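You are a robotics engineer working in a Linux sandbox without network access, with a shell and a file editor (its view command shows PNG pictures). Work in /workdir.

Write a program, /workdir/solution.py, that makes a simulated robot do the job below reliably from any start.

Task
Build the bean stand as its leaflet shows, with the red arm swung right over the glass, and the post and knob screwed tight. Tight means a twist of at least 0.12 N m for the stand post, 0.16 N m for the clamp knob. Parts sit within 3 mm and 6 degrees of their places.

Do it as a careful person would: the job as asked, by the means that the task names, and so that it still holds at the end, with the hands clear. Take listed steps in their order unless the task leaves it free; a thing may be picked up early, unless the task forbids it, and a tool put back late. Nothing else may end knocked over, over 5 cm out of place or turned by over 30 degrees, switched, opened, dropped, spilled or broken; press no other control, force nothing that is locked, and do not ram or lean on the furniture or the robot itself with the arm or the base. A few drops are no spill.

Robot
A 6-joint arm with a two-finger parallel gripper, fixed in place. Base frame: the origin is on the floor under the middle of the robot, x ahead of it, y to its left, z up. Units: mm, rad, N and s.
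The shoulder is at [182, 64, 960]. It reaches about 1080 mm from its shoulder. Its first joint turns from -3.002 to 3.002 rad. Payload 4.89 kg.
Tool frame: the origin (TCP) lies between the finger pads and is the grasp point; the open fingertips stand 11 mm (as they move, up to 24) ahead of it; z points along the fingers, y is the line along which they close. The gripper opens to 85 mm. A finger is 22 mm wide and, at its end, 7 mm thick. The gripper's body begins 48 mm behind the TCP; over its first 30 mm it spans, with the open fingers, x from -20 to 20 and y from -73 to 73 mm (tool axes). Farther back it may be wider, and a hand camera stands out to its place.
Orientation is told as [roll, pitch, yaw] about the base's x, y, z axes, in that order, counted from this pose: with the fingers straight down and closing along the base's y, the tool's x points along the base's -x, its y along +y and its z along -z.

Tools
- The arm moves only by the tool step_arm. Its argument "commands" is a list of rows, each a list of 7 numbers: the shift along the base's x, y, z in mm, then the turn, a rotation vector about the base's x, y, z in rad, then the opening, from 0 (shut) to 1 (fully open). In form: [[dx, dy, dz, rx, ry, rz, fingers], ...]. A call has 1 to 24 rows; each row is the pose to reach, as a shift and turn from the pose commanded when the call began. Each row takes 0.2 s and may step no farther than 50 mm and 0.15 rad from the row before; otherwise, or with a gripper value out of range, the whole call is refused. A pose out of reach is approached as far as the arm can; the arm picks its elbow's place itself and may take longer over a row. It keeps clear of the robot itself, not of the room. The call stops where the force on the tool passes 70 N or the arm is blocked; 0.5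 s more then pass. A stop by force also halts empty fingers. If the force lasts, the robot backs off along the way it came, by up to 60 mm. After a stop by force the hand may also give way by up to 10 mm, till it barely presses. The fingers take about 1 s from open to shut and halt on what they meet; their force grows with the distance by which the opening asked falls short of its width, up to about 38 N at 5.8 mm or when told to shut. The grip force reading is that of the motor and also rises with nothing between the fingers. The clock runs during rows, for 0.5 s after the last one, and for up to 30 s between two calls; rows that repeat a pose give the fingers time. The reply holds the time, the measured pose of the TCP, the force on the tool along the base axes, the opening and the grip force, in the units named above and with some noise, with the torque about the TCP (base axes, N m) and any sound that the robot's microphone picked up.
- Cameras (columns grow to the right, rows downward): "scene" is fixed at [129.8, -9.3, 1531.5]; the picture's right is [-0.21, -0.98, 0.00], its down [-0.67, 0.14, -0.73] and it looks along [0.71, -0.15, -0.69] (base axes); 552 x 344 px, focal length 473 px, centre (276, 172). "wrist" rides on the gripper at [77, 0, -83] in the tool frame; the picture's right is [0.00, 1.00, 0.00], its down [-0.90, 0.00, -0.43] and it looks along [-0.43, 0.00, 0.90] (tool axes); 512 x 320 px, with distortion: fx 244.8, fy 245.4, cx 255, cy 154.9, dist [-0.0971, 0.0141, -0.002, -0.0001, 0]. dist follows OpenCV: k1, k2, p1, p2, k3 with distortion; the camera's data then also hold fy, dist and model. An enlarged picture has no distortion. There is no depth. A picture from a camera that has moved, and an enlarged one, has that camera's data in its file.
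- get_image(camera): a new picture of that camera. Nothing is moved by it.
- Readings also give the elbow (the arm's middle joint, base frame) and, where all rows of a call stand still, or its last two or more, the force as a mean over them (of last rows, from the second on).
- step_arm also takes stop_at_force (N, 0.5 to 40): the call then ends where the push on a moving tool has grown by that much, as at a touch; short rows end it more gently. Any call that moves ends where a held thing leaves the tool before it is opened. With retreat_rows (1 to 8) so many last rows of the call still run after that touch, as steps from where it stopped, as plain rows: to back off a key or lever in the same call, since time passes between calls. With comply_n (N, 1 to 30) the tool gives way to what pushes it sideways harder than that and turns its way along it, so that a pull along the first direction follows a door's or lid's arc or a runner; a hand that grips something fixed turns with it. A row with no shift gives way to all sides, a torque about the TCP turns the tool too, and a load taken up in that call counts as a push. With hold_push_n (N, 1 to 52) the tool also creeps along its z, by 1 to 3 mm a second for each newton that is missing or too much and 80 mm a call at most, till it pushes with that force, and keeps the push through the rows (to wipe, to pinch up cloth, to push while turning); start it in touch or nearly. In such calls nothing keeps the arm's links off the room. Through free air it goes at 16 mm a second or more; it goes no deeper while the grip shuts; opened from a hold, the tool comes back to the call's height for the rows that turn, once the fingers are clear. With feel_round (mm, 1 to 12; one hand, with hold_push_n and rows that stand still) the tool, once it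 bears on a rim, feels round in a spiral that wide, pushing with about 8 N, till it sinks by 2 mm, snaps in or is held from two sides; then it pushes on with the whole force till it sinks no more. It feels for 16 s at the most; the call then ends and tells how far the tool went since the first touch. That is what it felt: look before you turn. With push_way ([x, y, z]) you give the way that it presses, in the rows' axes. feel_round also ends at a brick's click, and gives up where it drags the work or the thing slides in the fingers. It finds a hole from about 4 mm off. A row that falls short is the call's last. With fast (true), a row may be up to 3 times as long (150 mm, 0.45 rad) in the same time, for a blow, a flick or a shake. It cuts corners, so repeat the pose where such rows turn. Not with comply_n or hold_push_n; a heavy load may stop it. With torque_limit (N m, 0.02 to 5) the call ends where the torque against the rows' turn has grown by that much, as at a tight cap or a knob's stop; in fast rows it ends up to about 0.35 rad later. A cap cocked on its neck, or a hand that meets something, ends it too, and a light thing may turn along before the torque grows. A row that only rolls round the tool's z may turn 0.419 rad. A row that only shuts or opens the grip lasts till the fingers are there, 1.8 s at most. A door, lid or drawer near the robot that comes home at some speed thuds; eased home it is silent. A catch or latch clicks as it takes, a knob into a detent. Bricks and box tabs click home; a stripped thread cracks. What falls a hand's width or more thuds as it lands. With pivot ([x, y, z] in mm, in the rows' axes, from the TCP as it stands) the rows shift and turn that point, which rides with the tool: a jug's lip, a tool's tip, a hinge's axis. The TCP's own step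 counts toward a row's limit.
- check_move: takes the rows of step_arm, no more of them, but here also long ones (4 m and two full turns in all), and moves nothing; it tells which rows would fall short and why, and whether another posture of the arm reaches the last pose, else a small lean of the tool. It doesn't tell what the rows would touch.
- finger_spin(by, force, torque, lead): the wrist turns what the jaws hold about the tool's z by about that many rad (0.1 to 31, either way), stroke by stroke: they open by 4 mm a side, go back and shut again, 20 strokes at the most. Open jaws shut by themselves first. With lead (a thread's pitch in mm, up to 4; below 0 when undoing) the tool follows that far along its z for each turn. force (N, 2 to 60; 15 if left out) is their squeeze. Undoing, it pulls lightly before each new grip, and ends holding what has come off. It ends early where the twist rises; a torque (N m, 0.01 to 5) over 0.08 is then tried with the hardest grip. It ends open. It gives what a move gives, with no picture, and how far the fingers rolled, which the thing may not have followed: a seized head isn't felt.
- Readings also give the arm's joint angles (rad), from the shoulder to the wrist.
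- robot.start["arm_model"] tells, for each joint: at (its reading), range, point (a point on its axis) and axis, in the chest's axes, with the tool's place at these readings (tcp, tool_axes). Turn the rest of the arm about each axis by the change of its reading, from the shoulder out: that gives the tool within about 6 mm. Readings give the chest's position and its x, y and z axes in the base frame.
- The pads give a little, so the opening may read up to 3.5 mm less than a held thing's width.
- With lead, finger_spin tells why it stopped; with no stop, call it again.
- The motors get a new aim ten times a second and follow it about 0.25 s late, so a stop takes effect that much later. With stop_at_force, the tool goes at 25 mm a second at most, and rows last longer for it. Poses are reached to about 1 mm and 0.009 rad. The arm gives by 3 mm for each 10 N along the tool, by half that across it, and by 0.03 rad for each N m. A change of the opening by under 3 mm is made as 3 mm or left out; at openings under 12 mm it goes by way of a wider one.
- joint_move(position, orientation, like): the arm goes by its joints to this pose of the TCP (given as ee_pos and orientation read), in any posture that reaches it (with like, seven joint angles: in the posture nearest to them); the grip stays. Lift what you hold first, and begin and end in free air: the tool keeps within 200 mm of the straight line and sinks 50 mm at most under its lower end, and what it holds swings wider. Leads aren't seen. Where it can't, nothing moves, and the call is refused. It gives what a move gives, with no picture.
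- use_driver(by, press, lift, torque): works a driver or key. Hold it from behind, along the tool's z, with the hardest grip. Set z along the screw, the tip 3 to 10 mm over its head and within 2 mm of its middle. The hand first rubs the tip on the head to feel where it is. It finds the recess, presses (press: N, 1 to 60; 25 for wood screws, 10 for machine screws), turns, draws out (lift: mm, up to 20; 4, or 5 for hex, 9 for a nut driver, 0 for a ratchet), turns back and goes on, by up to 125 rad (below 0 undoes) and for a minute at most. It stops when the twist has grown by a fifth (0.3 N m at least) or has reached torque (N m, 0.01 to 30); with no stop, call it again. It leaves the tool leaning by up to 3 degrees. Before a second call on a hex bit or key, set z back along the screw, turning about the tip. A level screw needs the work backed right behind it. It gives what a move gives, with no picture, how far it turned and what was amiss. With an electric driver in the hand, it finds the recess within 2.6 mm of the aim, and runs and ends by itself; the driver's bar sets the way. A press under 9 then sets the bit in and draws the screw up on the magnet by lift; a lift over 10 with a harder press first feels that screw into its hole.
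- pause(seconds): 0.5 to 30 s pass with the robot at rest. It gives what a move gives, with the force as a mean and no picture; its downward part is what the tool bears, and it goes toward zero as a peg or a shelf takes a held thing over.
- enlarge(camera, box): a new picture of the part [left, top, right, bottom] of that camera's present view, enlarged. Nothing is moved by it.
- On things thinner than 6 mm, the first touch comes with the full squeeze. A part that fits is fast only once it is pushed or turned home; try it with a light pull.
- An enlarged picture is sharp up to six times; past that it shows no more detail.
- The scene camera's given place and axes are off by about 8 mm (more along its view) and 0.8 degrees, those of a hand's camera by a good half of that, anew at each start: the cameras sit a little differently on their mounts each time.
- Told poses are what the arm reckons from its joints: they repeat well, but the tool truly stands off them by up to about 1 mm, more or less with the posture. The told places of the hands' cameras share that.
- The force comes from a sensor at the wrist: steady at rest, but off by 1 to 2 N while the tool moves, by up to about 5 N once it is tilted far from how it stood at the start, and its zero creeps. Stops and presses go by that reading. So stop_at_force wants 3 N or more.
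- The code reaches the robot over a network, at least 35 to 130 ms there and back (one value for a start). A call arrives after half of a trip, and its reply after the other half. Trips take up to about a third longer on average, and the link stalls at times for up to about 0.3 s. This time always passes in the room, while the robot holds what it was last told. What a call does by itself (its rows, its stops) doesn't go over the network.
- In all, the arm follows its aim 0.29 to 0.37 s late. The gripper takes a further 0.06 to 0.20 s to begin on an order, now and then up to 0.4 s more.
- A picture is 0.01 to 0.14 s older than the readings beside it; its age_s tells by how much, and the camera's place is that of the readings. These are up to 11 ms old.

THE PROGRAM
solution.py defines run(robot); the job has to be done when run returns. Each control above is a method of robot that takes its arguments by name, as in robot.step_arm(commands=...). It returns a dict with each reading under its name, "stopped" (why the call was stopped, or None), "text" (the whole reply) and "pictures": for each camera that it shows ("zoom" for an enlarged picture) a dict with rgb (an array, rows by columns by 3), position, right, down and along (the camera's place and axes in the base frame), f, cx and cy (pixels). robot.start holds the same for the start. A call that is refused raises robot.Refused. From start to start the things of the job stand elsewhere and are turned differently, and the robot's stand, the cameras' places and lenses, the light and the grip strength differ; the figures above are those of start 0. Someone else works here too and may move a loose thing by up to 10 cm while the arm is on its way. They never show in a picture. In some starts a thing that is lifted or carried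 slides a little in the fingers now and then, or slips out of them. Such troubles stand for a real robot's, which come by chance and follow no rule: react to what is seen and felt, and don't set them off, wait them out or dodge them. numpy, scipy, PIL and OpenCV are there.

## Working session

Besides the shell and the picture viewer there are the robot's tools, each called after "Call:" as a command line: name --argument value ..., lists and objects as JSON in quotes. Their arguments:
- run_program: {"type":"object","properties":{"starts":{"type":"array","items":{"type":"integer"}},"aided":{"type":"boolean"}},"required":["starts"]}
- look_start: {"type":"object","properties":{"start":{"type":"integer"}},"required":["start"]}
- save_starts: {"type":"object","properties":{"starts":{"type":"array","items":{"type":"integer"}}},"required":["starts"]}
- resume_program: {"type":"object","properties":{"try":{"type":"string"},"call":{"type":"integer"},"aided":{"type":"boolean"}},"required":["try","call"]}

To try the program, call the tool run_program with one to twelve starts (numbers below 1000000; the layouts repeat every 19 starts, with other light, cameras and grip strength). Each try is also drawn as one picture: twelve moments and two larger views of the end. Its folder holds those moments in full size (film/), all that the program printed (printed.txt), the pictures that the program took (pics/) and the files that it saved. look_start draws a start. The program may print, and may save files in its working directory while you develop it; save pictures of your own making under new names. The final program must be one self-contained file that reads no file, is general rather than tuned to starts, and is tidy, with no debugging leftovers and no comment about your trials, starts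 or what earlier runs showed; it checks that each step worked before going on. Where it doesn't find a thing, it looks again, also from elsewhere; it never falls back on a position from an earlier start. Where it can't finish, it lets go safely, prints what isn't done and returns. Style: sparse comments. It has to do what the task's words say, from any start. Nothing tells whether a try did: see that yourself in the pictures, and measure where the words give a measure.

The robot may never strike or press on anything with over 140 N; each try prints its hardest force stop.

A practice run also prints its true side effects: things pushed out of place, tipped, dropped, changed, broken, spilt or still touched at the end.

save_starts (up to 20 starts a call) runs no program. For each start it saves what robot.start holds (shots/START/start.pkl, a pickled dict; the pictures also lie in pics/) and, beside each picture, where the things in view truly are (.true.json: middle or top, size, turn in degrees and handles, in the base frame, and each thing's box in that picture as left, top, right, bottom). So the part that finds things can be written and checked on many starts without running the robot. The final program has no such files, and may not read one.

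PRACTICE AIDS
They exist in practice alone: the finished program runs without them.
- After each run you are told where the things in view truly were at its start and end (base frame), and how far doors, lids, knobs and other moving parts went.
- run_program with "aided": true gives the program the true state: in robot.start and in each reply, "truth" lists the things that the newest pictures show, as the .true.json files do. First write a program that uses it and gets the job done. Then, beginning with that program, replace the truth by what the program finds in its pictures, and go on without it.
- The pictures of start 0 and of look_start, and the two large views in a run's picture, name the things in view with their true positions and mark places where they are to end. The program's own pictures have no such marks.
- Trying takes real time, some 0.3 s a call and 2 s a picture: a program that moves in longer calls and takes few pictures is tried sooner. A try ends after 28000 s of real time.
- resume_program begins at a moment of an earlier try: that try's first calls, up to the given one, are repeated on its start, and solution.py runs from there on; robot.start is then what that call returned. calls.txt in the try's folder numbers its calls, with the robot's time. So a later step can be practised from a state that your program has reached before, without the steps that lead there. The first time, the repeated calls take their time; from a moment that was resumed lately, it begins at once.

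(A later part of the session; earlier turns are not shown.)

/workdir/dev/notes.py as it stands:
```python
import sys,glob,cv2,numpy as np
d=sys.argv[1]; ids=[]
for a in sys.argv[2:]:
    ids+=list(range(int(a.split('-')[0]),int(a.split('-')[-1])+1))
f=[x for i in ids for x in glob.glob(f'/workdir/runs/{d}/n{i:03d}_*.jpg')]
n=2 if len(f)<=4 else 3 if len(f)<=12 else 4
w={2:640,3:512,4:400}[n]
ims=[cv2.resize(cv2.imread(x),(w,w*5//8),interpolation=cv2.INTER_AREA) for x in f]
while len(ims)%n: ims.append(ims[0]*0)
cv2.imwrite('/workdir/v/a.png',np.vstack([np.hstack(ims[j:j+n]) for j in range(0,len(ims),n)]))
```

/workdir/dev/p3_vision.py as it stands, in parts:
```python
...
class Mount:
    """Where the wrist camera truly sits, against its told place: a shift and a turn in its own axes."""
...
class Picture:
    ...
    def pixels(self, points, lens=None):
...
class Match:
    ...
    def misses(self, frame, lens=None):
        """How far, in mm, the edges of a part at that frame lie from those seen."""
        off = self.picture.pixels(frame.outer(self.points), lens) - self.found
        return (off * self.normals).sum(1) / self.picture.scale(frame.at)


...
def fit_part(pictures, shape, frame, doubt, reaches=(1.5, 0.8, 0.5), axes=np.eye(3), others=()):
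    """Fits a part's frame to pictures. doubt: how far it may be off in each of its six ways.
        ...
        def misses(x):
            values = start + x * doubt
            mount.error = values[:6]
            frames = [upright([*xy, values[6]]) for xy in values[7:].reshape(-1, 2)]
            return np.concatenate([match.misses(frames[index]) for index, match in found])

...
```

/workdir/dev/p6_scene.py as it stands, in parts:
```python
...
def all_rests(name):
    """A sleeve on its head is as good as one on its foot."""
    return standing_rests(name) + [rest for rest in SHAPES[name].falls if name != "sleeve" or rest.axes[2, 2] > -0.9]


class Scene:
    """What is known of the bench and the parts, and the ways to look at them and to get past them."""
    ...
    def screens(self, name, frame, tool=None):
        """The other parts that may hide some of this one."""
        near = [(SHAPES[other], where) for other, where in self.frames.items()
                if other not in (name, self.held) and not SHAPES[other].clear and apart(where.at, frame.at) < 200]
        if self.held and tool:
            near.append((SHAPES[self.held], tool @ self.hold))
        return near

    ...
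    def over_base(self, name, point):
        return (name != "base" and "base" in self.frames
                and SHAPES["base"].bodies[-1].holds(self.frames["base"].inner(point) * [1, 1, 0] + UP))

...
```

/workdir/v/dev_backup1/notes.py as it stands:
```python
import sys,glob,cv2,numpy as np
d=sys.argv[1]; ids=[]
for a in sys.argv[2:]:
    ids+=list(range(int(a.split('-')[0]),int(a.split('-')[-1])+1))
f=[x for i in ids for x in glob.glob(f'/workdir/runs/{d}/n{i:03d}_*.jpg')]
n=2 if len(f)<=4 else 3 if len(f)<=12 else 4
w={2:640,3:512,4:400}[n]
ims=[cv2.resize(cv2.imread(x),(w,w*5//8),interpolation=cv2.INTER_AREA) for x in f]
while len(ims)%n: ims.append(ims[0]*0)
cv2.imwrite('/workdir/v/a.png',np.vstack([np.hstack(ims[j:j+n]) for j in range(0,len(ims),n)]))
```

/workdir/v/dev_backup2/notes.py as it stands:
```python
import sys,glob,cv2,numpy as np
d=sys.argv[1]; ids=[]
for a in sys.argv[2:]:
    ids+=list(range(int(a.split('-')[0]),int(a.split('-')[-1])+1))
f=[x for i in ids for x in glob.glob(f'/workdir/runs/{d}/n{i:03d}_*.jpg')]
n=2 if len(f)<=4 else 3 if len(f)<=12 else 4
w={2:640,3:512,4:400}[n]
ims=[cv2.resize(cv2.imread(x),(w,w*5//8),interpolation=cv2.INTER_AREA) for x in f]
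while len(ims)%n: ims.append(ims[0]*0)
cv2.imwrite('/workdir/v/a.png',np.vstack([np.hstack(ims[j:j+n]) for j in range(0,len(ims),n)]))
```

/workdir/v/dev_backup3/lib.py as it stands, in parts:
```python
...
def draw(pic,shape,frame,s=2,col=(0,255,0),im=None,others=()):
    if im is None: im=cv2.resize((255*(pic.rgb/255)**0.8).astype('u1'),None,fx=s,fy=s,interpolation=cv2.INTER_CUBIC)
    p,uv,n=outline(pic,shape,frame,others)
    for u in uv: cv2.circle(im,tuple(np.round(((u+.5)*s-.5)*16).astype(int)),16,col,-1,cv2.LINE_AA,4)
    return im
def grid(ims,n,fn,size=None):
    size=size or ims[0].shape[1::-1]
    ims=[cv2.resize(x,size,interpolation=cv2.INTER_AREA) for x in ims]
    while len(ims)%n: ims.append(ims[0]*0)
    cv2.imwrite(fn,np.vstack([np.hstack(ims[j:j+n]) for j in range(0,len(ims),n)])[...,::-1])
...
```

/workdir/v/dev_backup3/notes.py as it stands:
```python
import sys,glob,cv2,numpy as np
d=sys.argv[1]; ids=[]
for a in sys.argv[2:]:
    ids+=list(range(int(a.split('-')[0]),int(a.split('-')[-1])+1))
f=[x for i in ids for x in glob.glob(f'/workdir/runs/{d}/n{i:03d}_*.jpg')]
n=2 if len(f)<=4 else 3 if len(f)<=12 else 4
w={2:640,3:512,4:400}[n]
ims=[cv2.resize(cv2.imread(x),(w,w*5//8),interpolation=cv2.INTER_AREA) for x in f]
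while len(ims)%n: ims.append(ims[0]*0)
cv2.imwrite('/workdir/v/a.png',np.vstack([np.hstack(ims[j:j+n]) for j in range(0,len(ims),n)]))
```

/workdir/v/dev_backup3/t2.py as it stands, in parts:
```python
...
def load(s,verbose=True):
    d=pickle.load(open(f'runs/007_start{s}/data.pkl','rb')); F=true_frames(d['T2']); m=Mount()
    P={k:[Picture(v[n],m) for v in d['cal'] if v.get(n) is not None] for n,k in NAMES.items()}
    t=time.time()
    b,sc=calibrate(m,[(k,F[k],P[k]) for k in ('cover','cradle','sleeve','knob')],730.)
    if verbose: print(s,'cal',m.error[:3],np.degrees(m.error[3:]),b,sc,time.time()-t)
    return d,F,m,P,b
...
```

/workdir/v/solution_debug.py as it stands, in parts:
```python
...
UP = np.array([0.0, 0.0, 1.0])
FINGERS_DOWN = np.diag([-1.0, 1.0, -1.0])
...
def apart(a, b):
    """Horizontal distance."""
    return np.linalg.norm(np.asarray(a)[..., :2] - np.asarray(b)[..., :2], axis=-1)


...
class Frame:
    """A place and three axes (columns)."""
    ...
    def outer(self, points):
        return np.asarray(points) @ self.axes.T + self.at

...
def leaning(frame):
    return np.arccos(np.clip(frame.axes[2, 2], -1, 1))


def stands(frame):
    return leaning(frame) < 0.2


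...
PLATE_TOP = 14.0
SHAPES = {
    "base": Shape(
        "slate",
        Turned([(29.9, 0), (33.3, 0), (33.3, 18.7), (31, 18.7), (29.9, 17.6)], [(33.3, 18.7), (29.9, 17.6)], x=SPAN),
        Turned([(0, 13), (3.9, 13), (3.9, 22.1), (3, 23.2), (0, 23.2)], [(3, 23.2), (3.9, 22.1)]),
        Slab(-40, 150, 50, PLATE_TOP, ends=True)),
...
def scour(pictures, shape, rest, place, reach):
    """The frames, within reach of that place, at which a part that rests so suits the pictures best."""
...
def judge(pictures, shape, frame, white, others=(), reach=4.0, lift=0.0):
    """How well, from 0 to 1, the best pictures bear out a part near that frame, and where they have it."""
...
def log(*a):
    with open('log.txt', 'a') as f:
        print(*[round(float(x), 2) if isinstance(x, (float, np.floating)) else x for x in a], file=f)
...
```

```bash
cd /workdir && python3 dev/notes.py 040_start61 61-66 69 73 76; cat > dev/t26.py <<'E'
import glob,re,numpy as np
# best candidate of each close look, with the truth where known
for f in sorted(glob.glob('/workdir/runs/0[2-9]*/log.txt')):
    L=open(f).read().splitlines(); i=0
    while i<len(L):
        grp=[]
        while i<len(L) and (m:=re.match(r'\s+\[(\d+)\] close (\w+) \[(.*?)\] ([\d.]+) ([-\d.]+) ([-\d.]+) ([-\d.]+)',L[i])):
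            grp.append((float(m[6]),m[1],m[2],m[3],float(m[4]),float(m[5]),float(m[7]))); i+=1
        if grp:
            b=max(grp); print(f.split('/')[3],b[1],b[2],'share',b[4],'score',b[5],'ev',b[0],'lean',b[6],'|',L[i][:70] if i<len(L) else '')
        i+=1
E
python3 dev/t26.py | sort -k3,3 -k5,5n | cut -c1-150
```

```text
029_start47 48 arm share 0.69 score 0.63 ev 208.2 lean 0.0 |   [51] measure arm [635.28 -87.11 730.6 ] 0.95 [0. 0.] [-0.02  0.36  0
030_start32 36 arm share 0.81 score 0.55 ev 273.9 lean 0.0 |   [40] measure arm [774.76  68.37 730.74] 0.92 [0. 0.] [0.19 0.12 0.28
030_start28 52 arm share 0.84 score 0.6 ev 290.4 lean 0.0 | RETRY Trouble('no way to take the arm') 905.6 [763.84  12.69 864.35  -
030_start28 54 arm share 0.86 score 0.58 ev 301.4 lean 0.0 | RETRY Trouble('no way to take the arm') 986.6 [763.73  12.63 863.8   -
030_start28 62 arm share 0.86 score 0.59 ev 303.4 lean 0.0 | RETRY Trouble('no way to take the arm') 1068.5 [763.6   12.97 864.45  
030_start28 59 arm share 0.87 score 0.6 ev 307.4 lean 0.0 |   [61] close arm [733.46  48.17 734.26] 0.34 0.24 20.28 nan
032_start48 41 arm share 0.88 score 0.6 ev 308.9 lean 0.0 |   [43] measure arm [738.88 -67.3  730.81] 0.91 [0. 0.] [-0.17 -0.08 -0
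031_start39 101 cover share 0.74 score 0.55 ev 214.46 lean 0.0 |   [106] measure cover [701.92 -71.45 730.65] 0.86 [0. 0.] [0.12 0.32 0
026_start33 65 cover share 0.75 score 0.53 ev 219.25 lean 0.0 |   [68] measure cover [ 863.36 -173.86  731.25] 0.81 [0. 0.] [-0.16 -0.
031_start44 92 cover share 0.75 score 0.56 ev 219.01 lean 0.0 |   [97] measure cover [708.2   88.75 730.76] 0.85 [0. 0.] [-0.01  0.   
029_start47 129 cover share 0.76 score 0.67 ev 223.61 lean 0.0 |   [134] measure cover [770.49  99.14 730.76] 0.8 [0. 0.] [-0.1   0.14 
030_start32 82 cover share 0.8 score 0.63 ev 243.39 lean 0.0 |   [87] measure cover [824.21  90.63 730.39] 0.92 [0. 0.] [-0.36  0.24 
040_start64 81 cover share 0.9 score 0.65 ev 254.48 lean 0.0 |   [87] measure cover [1024.46   -3.63  730.11] 0.89 [0. 0.] [-0.01  0.
029_start23 3 cradle share 0.65 score 0.62 ev 154.44 lean 0.0 |   [6] measure cradle [ 993.33 -135.86  730.56] 0.89 [0. 0.] [ 0.19 -0.
030_start28 4 cradle share 0.8 score 0.57 ev 219.4 lean 0.0 |   [6] measure cradle [ 919.37 -226.9   728.78] 0.96 [0. 0.] [0.36 0.22
032_start46 4 cradle share 0.84 score 0.62 ev 239.52 lean 0.0 |   [6] measure cradle [914.44  17.6  731.49] 0.05 [0. 0.] [ 6.06 -0.71 
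030_start41 3 cradle share 0.88 score 0.72 ev 260.49 lean 0.0 |   [7] measure cradle [876.63 -48.82 730.06] 0.94 [0. 0.] [-0.13  0.1  
032_start46 8 cradle share 0.88 score 0.58 ev 256.16 lean 0.0 |   [10] measure cradle [941.12 -29.42 731.41] 0.95 [0. 0.] [-0.2   0.07
028_start47 14 glass share 0.18 score 0.13 ev -82.07 lean 179.6 | RETRY Trouble('no way to have a close look') 581.3 [ 923.89 -250.82  8
028_start47 9 glass share 0.2 score 0.2 ev -79.25 lean 86.01 | RETRY Trouble('no way to have a close look') 339.0 [796.52 240.19 959.
028_start47 11 glass share 0.21 score 0.2 ev -75.83 lean 86.09 | RETRY Trouble('no way to have a close look') 461.9 [ 923.87 -250.61  8
029_start23 15 glass share 0.33 score 0.2 ev 23.67 lean 84.69 | gripped glass [-0.11 -0.04  0.61] 52.9 23.1 [-0.45  0.  ]
031_start44 10 glass share 0.33 score 0.22 ev 26.51 lean 85.9 | gripped glass [ 0.1  -0.57  0.23] 53.1 18.9 [-1.33  0.5 ]
029_start23 18 glass share 0.37 score 0.27 ev 52.44 lean 84.94 | gripped glass [-0.07 -0.14  0.19] 53.3 23.3 [ 0.35 -0.65]
030_start40 12 glass share 0.38 score 0.28 ev 68.0 lean 85.17 | RETRY Trouble('no way to take the fallen glass') 345.2 [ 951.95 -169.4
030_start40 15 glass share 0.38 score 0.3 ev 62.19 lean 85.31 | RETRY Trouble('no way to take the fallen glass') 463.4 [ 952.87 -173.5
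030_start40 19 glass share 0.42 score 0.3 ev 94.41 lean 85.49 | RETRY Trouble('no way to take the fallen glass') 581.9 [ 952.77 -173.0
030_start40 23 glass share 0.43 score 0.29 ev 106.75 lean 85.61 | RETRY Trouble('no way to take the fallen glass') 693.2 [ 952.76 -172.8
030_start28 15 glass share 0.48 score 0.53 ev 142.19 lean 0.0 |   [18] measure glass [819.02 -71.29 731.01] 0.49 [0. 0.] [-0.1  -0.07 
029_start47 10 glass share 0.51 score 0.58 ev 172.45 lean 0.0 |   [13] measure glass [818.93 -64.45 731.04] 0.57 [0. 0.] [ 0.27  0.04 
032_start49 105 hopper share 0.3 score 0.25 ev 0.07 lean 90.95 | RETRY NoWay('no way to take the hopper') 1884.0 [950.44 175.15 865.18 
032_start49 93 hopper share 0.3 score 0.24 ev 2.6 lean 91.07 | RETRY NoWay('no way to take the hopper') 1588.3 [950.6  174.4  865.18 
032_start49 101 hopper share 0.31 score 0.24 ev 4.4 lean 90.78 | RETRY NoWay('no way to take the hopper') 1788.6 [950.44 175.15 865.18 
032_start49 97 hopper share 0.31 score 0.25 ev 6.93 lean 90.46 | RETRY NoWay('no way to take the hopper') 1693.5 [950.27 175.83 865.18 
040_start61 73 hopper share 0.34 score 0.19 ev -14.2 lean 89.9 |   relocate hopper [(0.81, array([507.,  14., 772.]), 0), (0.72, array(
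040_start61 65 hopper share 0.39 score 0.24 ev 8.92 lean 93.14 |   [66] measure rod [577.76 139.89 753.8 ] 0.8 [0. 0.] [ 0.46  1.09 -0.
040_start61 69 hopper share 0.39 score 0.25 ev 11.31 lean 92.8 | RETRY NoWay('no way to take the hopper') 1033.0 [604.48  45.74 864.28 
032_start46 70 hopper share 0.52 score 0.33 ev 121.0 lean 74.72 | RETRY NoWay('no way to take the hopper') 1100.9 [685.76 243.95 865.38 
033_start60 52 hopper share 0.6 score 0.58 ev 120.79 lean 71.6 | gripped hopper [-0.28  0.31  0.01] 55.5 38.8 [-1.71  0.65]
032_start46 76 hopper share 0.65 score 0.46 ev 141.05 lean 75.3 | RETRY NoWay('no way to take the hopper') 1284.6 [682.93 241.1  877.54 
032_start46 81 hopper share 0.69 score 0.27 ev 154.8 lean 74.79 | RETRY NoWay('no way to take the hopper') 1373.2 [682.87 241.05 877.54 
032_start46 73 hopper share 0.7 score 0.48 ev 156.27 lean 75.07 | RETRY NoWay('no way to take the hopper') 1190.6 [683.14 241.04 876.59 
031_start38 68 hopper share 0.75 score 0.57 ev 201.9 lean 71.65 | gripped hopper [-0.29 -0.22  0.53] 54.8 35.9 [-0.13  0.25]
031_start39 84 hopper share 0.86 score 0.67 ev 267.09 lean 0.0 |   [86] measure hopper [676.05  45.92 730.4 ] 0.79 [0. 0.] [-0.14  0.18
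040_start61 78 hopper share 0.88 score 0.61 ev 243.67 lean 0.0 |   [79] measure hopper [507.16  14.93 729.83] 0.78 [0. 0.] [-0.2   0.1 
031_start44 71 hopper share 0.91 score 0.7 ev 294.7 lean 0.0 |   [73] measure hopper [699.15 261.01 737.11] 0.79 [0. 0.] [-0.04  0.15
031_start44 66 hopper share 0.93 score 0.72 ev 304.9 lean 0.0 |   [69] measure hopper [700.1  261.03 737.36] 0.78 [0. 0.] [-0.13  0.26
032_start48 92 knob share 0.21 score 0.19 ev -23.19 lean 89.66 |   relocate knob [(0.56, ([ 819., -270.,  741.]), 0), (0.51, ([ 819., -
032_start48 57 knob share 0.26 score 0.16 ev -8.46 lean 90.72 |   relocate knob [(0.46, ([ 818., -271.,  741.]), 0), (0.38, ([ 821., -
032_start48 98 knob share 0.26 score 0.17 ev -10.93 lean 90.37 | RETRY Trouble('the knob cannot be found') 1179.7 [ 921.77 -256.33  851
032_start48 81 knob share 0.29 score 0.18 ev -2.62 lean 89.14 |   find base [0.56] [-1.46 -1.47  0.99  0.88]
032_start48 109 knob share 0.31 score 0.2 ev 3.75 lean 90.65 | RETRY NoWay('no way to take the knob') 1273.9 [ 918.99 -265.92  857.17
032_start48 119 knob share 0.31 score 0.23 ev 1.48 lean 88.96 | RETRY NoWay('no way to take the knob') 1371.8 [ 916.85 -271.17  856.5 
032_start48 69 knob share 0.31 score 0.18 ev 2.64 lean 178.82 | gripped knob [ 2.8  -0.14  3.9 ] 0.0 23.7 [ 0.   -0.65]
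029_start23 67 knob share 0.52 score 0.4 ev 75.62 lean 0.0 | RETRY Trouble('no way to take the knob') 1003.4 [772.71  69.57 886.91 
029_start23 74 knob share 0.56 score 0.39 ev 89.77 lean 0.0 | RETRY Trouble('no way to take the knob') 1096.5 [773.05  69.6  886.98 
029_start23 56 knob share 0.59 score 0.42 ev 97.79 lean 0.0 | RETRY Trouble('no way to take the knob') 914.1 [773.81  69.52 886.9   
029_start23 50 knob share 0.6 score 0.4 ev 92.26 lean 0.0 | RETRY Trouble('no way to take the knob') 823.6 [773.4   69.2  886.71  
029_start47 59 knob share 0.69 score 0.6 ev 135.04 lean 0.0 |   [65] measure knob [ 783.48 -270.79  730.58] 0.88 [0. 0.] [ 0.23 -0.1
032_start49 66 knob share 0.73 score 0.62 ev 146.25 lean 0.0 |   [71] measure knob [681.01  98.33 730.46] 0.65 [0. 0.] [0.01 0.07 0.0
031_start39 42 knob share 0.74 score 0.59 ev 152.59 lean 0.0 |   [46] measure knob [734.45 -18.35 730.03] 0.7 [0. 0.] [ 0.31 -0.01  0
029_start47 68 knob share 0.75 score 0.61 ev 153.91 lean 0.0 |   [73] measure knob [801.07 -77.21 730.66] 0.71 [0. 0.] [-0.    0.04 -
032_start49 16 post share 0.31 score 0.25 ev 6.97 lean 0.0 |   [17] measure post [589.83 229.71 739.87] 0.23 [0. 0.] [4.11 0.59 0.0
032_start45 22 post share 0.39 score 0.27 ev 35.99 lean 90.67 | RETRY NoWay('no way to take the post') 433.8 [936.05 151.31 849.87   1
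032_start49 18 post share 0.4 score 0.29 ev 55.31 lean 0.0 |   relocate sleeve [(0.17, ([575., 308., 746.]), 0), (0.1, ([815., 136.
032_start49 25 post share 0.41 score 0.27 ev 59.11 lean 0.0 |   relocate sleeve [(0.13, ([575., 308., 746.]), 0), (0.08, ([815., 135
031_start43 15 post share 0.45 score 0.38 ev 74.25 lean 90.64 | RETRY Trouble('no way to take the fallen post') 305.1 [700.18  54.67 8
032_start49 33 post share 0.45 score 0.25 ev 83.1 lean 0.0 |   relocate sleeve [(0.18, ([575., 308., 746.]), 0), (0.09, ([815., 136
029_start47 21 post share 0.6 score 0.57 ev 163.2 lean 0.0 |   [26] measure post [608.94  28.58 734.69] 0.54 [0. 0.] [ 0.1  -0.06 -
032_start45 28 post share 0.63 score 0.28 ev 134.71 lean 90.49 | RETRY NoWay('no way to take the post') 638.4 [936.85 152.11 849.87   1
032_start45 25 post share 0.64 score 0.3 ev 129.36 lean 90.34 | RETRY NoWay('no way to take the post') 534.7 [936.05 152.11 849.87   1
031_start43 19 post share 0.68 score 0.39 ev 194.13 lean 90.23 | RETRY Trouble('no way to take the fallen post') 390.9 [699.38  54.67 8
031_start43 22 post share 0.68 score 0.4 ev 192.63 lean 90.35 | RETRY Trouble('no way to take the fallen post') 476.8 [699.38  54.67 8
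031_start43 25 post share 0.69 score 0.4 ev 196.48 lean 90.02 | RETRY Trouble('no way to take the fallen post') 557.6 [700.18  54.67 8
031_start44 23 post share 0.69 score 0.43 ev 217.85 lean 0.0 |   [24] measure post [920.41 112.9  744.86] 0.7 [0. 0.] [0.29 0.02 0.16
032_start45 16 post share 0.7 score 0.33 ev 173.81 lean 90.31 | RETRY NoWay('no way to take the post') 329.3 [926.05 143.99 863.87  -1
031_start39 15 post share 0.72 score 0.6 ev 229.63 lean 0.0 |   [17] measure post [647.38 139.61 731.16] 0.7 [0. 0.] [ 0.09  0.32 -0
032_start48 15 post share 0.74 score 0.58 ev 241.49 lean 0.0 |   [17] measure post [711.57 -11.87 731.  ] 0.76 [0. 0.] [-0.04  0.03  
031_start38 15 post share 0.75 score 0.34 ev 247.43 lean 0.0 |   [18] measure post [937.76 132.15 744.19] 0.77 [0. 0.] [-0.05 -0.1   
031_start38 80 rod share 0.68 score 0.48 ev 160.23 lean 0.0 |   [82] measure rod [841.27  23.41 730.07] 0.77 [0. 0.] [ 0.08 -0.1   0
031_start44 82 rod share 0.69 score 0.43 ev 165.36 lean 0.0 |   [83] measure rod [672.72 159.59 730.84] 0.77 [0. 0.] [ 0.02  0.15 -0
029_start47 117 rod share 0.87 score 0.5 ev 206.4 lean 93.9 | gripped rod [-0.53  0.17  0.19] 11.9 24.2 [0.54 0.5 ]
032_start49 37 sleeve share 0.66 score 0.5 ev 99.48 lean 0.0 |   [41] measure post [586.   229.11 753.68] 0.55 [0. 0.] [0.06 0.03 0.0
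032_start49 28 sleeve share 0.72 score 0.43 ev 117.6 lean 0.0 |   [31] measure post [586.41 229.34 747.61] 0.42 [0. 0.] [ 0.56 -0.    
032_start49 21 sleeve share 0.73 score 0.42 ev 120.6 lean 0.0 |   [23] measure post [586.24 229.4  745.39] 0.43 [0. 0.] [0.4  0.06 0.0
032_start48 29 sleeve share 0.79 score 0.73 ev 136.55 lean 0.0 |   [32] measure sleeve [ 891.18 -274.39  731.32] 0.94 [0. 0.] [-0.26 -0
030_start28 38 sleeve share 0.82 score 0.51 ev 144.82 lean 0.0 |   [41] measure sleeve [840.11 -25.54 743.4 ] 0.95 [0. 0.] [-0.06  0.04
030_start41 31 sleeve share 0.82 score 0.77 ev 145.28 lean 0.0 |   [35] measure sleeve [593.26 -56.33 730.39] 0.96 [0. 0.] [ 0.02 -0.01
029_start47 38 sleeve share 0.86 score 0.65 ev 154.44 lean 0.0 |   [40] measure sleeve [717.34 -87.09 730.75] 0.95 [0. 0.] [ 0.09 -0.15
030_start32 24 sleeve share 0.88 score 0.72 ev 161.5 lean 0.0 |   [28] measure sleeve [949.49 -43.89 730.38] 0.96 [0. 0.] [-0.01  0.04
026_start35 24 sleeve share 0.95 score 0.38 ev 179.41 lean 0.0 |   [26] measure sleeve [767.69 360.32 731.12] 0.97 [0. 0.] [0.22 0.1  0
```

View /workdir/v/a.png

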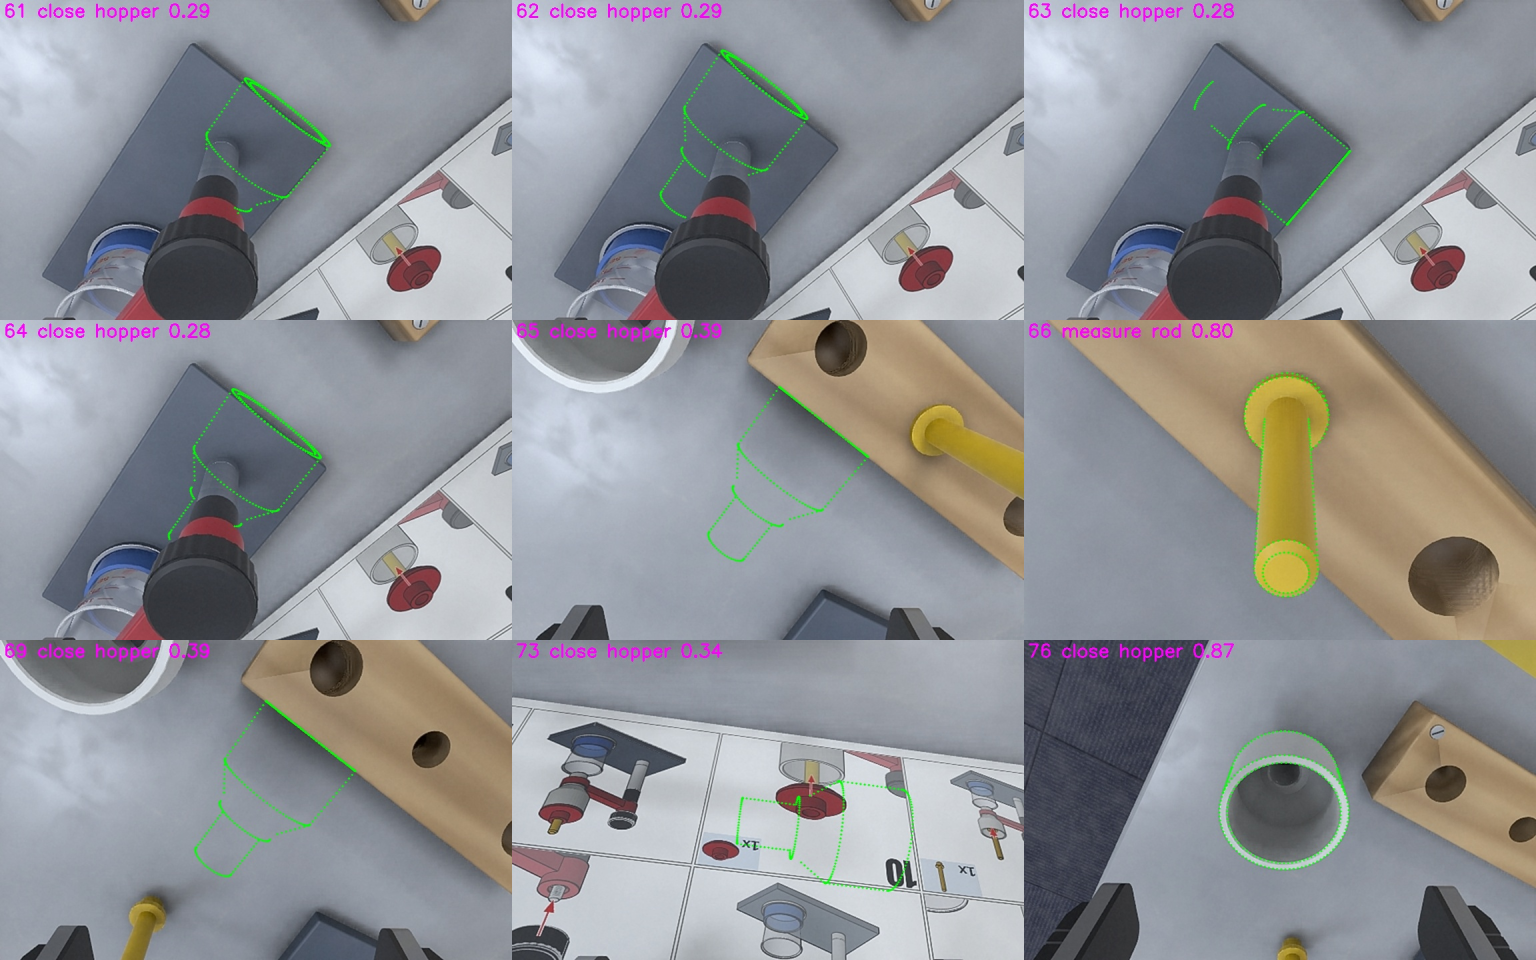

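```bash
cd /workdir && ls runs/*/close*.pkl | wc -l; cat dev/t20.py | head -30; cat > dev/t27.py <<'E'
exec(open('/workdir/dev/lib.py').read())
def cover(matches, frame):
    got = []
    for m in matches:
        scale = m.picture.scale(frame.at)
        good = m.weights * (np.abs(m.misses(frame)) < max(0.3, 0.7 / scale))
        cells = np.unique(np.round(m.picture.pixels(frame.outer(m.points)) / (3 * scale)), axis=0, return_inverse=True)[1].ravel()
        got.append(np.bincount(cells, good) / np.bincount(cells))
    return np.concatenate(got)
out=[]
for f in sorted(glob.glob('/workdir/runs/*/close*.pkl'))[int(sys.argv[1])::2]:
    D=pickle.load(open(f,'rb')); name=D['name']; shape=SHAPES[name]
    J=Scene.__new__(Scene); J.mount=Mount(); J.mount.error=D['error']; J.white=D['white']; J.bench=D['bench']; J.held=None; J.done=[]
    J.frames={n:Frame(*v) for n,v in D['known'].items()}
    pictures=[Picture(d,J.mount,b) for d,b in D['pictures']]
    guess=Frame(*D['frames'][0]); middle=guess.outer(shape.middle); frames=[Frame(*x) for x in D['frames']]
    for level in [0.0] + [PLATE_TOP] * bool(J.over_base(name, middle)):
        for rest in all_rests(name):
            frames += scour(pictures, shape, rest, np.array([*middle[:2], J.bench + level]), 30)
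    res=[]
    for frame in frames:
        others = J.screens(name, frame)
        score, frame = judge(pictures, shape, frame, J.white, others, lift=4.0)
        if score > 0.15:
            lean = 0.0 if stands(frame) else 0.05
            turn = 0.0 if shape.round and stands(frame) else 0.05
            try: frame, share, matches = fit_part(pictures, shape, frame, [2, 2, 2, lean, lean, turn], others=others)
            except Trouble: continue
            c=cover(matches,frame); res.append(((c-0.25).sum(),share,c.mean(),score,frame))
    if res:
        res.sort(key=lambda r:-r[0]); e,share,c,score,frame=res[0]
        t=D['truth'][0][0] if D.get('truth') else None
        print(f[14:-4],name,'share %.2f cover %.2f score %.2f ev %.0f'%(share,c,score,e),'lean %.0f'%np.degrees(leaning(frame)),'off',None if t is None else round(float(apart(t,frame.outer(shape.middle)))),'next %.2f'%(res[1][2] if len(res)>1 else 0),flush=True)
E
(OMP_NUM_THREADS=1 python3 dev/t27.py 0 > v/c0.txt &  OMP_NUM_THREADS=1 python3 dev/t27.py 1 > v/c1.txt; wait); cat v/c0.txt v/c1.txt | sort -k2,2 -k6,6n | awk '$6<0.7'
```

```text
104
exec(open('/workdir/dev/lib.py').read())
for s,f in surveys2().items():
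    D=load2(f); P=sum(D['rows'],[]); out=[]
    for n in ('post','rod','hopper'):
        if n not in D['true']: continue
        t=D['true'][n]; h={'hopper':1.5,'rod':24,'post':3}[n]
        sc,fr=judge(P,SHAPES[n],upright([*t.at[:2]+1,D['bench']+h]),D['white'])
        out.append(f"{n} {sc:.2f} {fr.at-t.at}")
    print(s,*out)
029_start47/close047 arm share 0.69 cover 0.68 score 0.63 ev 137 lean 0 off 1 next 0.67
029_start23/close002 cradle share 0.65 cover 0.65 score 0.62 ev 113 lean 0 off 0 next 0.63
030_start40/close008 glass share 0.11 cover 0.10 score 0.16 ev -41 lean 86 off 142 next 0.00
030_start40/close009 glass share 0.22 cover 0.13 score 0.26 ev -31 lean 86 off 261 next 0.08
028_start47/close012 glass share 0.19 cover 0.15 score 0.21 ev -21 lean 86 off 185 next 0.00
028_start47/close013 glass share 0.21 cover 0.16 score 0.19 ev -21 lean 86 off 181 next 0.00
028_start47/close008 glass share 0.32 cover 0.20 score 0.26 ev -16 lean 85 off 501 next 0.19
028_start47/close010 glass share 0.33 cover 0.21 score 0.27 ev -11 lean 85 off 501 next 0.21
031_start44/close008 glass share 0.33 cover 0.33 score 0.22 ev 24 lean 86 off 2 next 0.30
029_start23/close016 glass share 0.37 cover 0.39 score 0.27 ev 45 lean 85 off 0 next 0.38
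029_start23/close013 glass share 0.33 cover 0.41 score 0.20 ev 46 lean 85 off 1 next 0.17
030_start40/close011 glass share 0.38 cover 0.45 score 0.28 ev 57 lean 85 off 2 next 0.19
030_start40/close014 glass share 0.38 cover 0.46 score 0.30 ev 60 lean 85 off 1 next 0.43
030_start28/close013 glass share 0.48 cover 0.48 score 0.53 ev 94 lean 0 off 3 next 0.48
030_start40/close018 glass share 0.42 cover 0.52 score 0.30 ev 78 lean 85 off 1 next 0.52
030_start40/close022 glass share 0.43 cover 0.53 score 0.28 ev 80 lean 86 off 1 next 0.52
029_start47/close008 glass share 0.51 cover 0.56 score 0.58 ev 127 lean 0 off 1 next 0.53
040_start61/close069 hopper share 0.34 cover 0.20 score 0.26 ev -13 lean 92 off None next 0.06
040_start61/close064 hopper share 0.39 cover 0.21 score 0.24 ev -11 lean 93 off None next 0.00
040_start61/close068 hopper share 0.39 cover 0.22 score 0.25 ev -9 lean 93 off None next 0.00
040_start61/close060 hopper share 0.29 cover 0.27 score 0.25 ev 5 lean 90 off None next 0.26
040_start61/close071 hopper share 0.34 cover 0.27 score 0.19 ev 6 lean 90 off None next 0.20
032_start49/close091 hopper share 0.30 cover 0.34 score 0.24 ev 25 lean 91 off 51 next 0.17
032_start49/close096 hopper share 0.31 cover 0.34 score 0.25 ev 25 lean 90 off 51 next 0.18
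032_start49/close100 hopper share 0.31 cover 0.34 score 0.24 ev 28 lean 91 off 51 next 0.23
032_start49/close104 hopper share 0.30 cover 0.35 score 0.25 ev 30 lean 91 off 51 next 0.16
032_start46/close069 hopper share 0.52 cover 0.55 score 0.33 ev 85 lean 75 off 1 next 0.37
033_start60/close051 hopper share 0.60 cover 0.66 score 0.58 ev 111 lean 72 off None next 0.58
032_start48/close089 knob share 0.17 cover 0.19 score 0.18 ev -6 lean 87 off 293 next 0.15
032_start48/close086 knob share 0.20 cover 0.22 score 0.26 ev -4 lean 178 off 1 next 0.19
032_start48/close091 knob share 0.21 cover 0.22 score 0.19 ev -4 lean 90 off 255 next 0.18
032_start48/close051 knob share 0.21 cover 0.23 score 0.17 ev -3 lean 90 off 6 next 0.23
032_start48/close058 knob share 0.22 cover 0.24 score 0.20 ev -1 lean 90 off 254 next 0.22
032_start48/close110 knob share 0.28 cover 0.26 score 0.30 ev 1 lean 178 off 1 next 0.21
032_start48/close055 knob share 0.26 cover 0.27 score 0.16 ev 2 lean 91 off 282 next 0.13
032_start48/close072 knob share 0.24 cover 0.27 score 0.28 ev 3 lean 178 off 1 next 0.23
032_start48/close093 knob share 0.26 cover 0.27 score 0.17 ev 2 lean 90 off 252 next 0.26
032_start48/close081 knob share 0.28 cover 0.28 score 0.15 ev 3 lean 89 off 260 next 0.28
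032_start48/close099 knob share 0.29 cover 0.29 score 0.28 ev 5 lean 177 off 1 next 0.22
032_start48/close105 knob share 0.31 cover 0.29 score 0.20 ev 4 lean 91 off 242 next 0.27
032_start48/close062 knob share 0.28 cover 0.30 score 0.15 ev 6 lean 91 off 230 next 0.29
032_start48/close075 knob share 0.29 cover 0.31 score 0.18 ev 8 lean 89 off 255 next 0.25
032_start48/close115 knob share 0.31 cover 0.32 score 0.23 ev 8 lean 89 off 242 next 0.29
032_start48/close067 knob share 0.31 cover 0.36 score 0.18 ev 13 lean 179 off 230 next 0.29
029_start23/close062 knob share 0.52 cover 0.55 score 0.40 ev 49 lean 0 off 0 next 0.55
029_start23/close069 knob share 0.56 cover 0.59 score 0.39 ev 52 lean 0 off 0 next 0.58
029_start23/close055 knob share 0.58 cover 0.60 score 0.40 ev 55 lean 0 off 0 next 0.60
029_start23/close049 knob share 0.60 cover 0.61 score 0.40 ev 53 lean 0 off 0 next 0.60
029_start47/close058 knob share 0.69 cover 0.68 score 0.60 ev 71 lean 0 off 0 next 0.68
032_start49/close014 post share 0.31 cover 0.33 score 0.25 ev 17 lean 0 off 1 next 0.27
032_start49/close024 post share 0.41 cover 0.39 score 0.27 ev 30 lean 0 off 1 next 0.34
032_start49/close017 post share 0.40 cover 0.40 score 0.29 ev 33 lean 0 off 1 next 0.35
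032_start49/close032 post share 0.45 cover 0.41 score 0.25 ev 34 lean 0 off 1 next 0.24
032_start45/close020 post share 0.39 cover 0.46 score 0.27 ev 38 lean 91 off 11 next 0.36
031_start43/close014 post share 0.45 cover 0.53 score 0.38 ev 66 lean 91 off 11 next 0.51
029_start47/close020 post share 0.60 cover 0.66 score 0.57 ev 88 lean 0 off 1 next 0.64
032_start49/close035 sleeve share 0.66 cover 0.67 score 0.50 ev 52 lean 0 off 1 next 0.67
```

```bash
cd /workdir && cat > dev/t28.py <<'E'
exec(open('/workdir/dev/lib.py').read())
ims=[]
for f in ('032_start48/close099','032_start48/close086'):
    D=pickle.load(open(f'/workdir/runs/{f}.pkl','rb')); m=Mount(); m.error=D['error']; sh=SHAPES['knob']
    P=[Picture(d,m,b) for d,b in D['pictures']]; t=D['truth'][0][0]; print(D['truth'])
    fr=Frame(np.array([t[0],t[1],D['bench']+21.3]),FINGERS_DOWN)
    s,fr=judge(P,sh,fr,D['white'],lift=4); fr,share,_=fit_part(P,sh,fr,[2,2,2,.05,.05,.05]); print(s,share,fr.at)
    for p in P:
        u=p.pixels(fr.at-UP*10).astype(int); r=int(30*p.scale(fr.at))
        for im in (cv2.resize((255*(p.rgb/255)**0.6).astype('u1'),None,fx=4,fy=4,interpolation=cv2.INTER_CUBIC),draw(p,sh,fr,4)):
            ims.append(im[4*max(u[1]-r,0):4*(u[1]+r),4*max(u[0]-r,0):4*(u[0]+r)])
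grid(ims,4,'/workdir/v/a.png',(380,380))
E
python3 dev/t28.py
```

```text
[([820.0, -271.0, 746.0], [36.0, 36.0, 21.0], [726.0, 766.0])]
0.2929862891633538 0.25909724831581116 [ 818.98 -271.19  756.94]
[([820.0, -271.0, 746.0], [36.0, 36.0, 21.0], [726.0, 766.0])]
0.273832192309964 0.24794676899909973 [ 820.67 -271.55  754.75]
```

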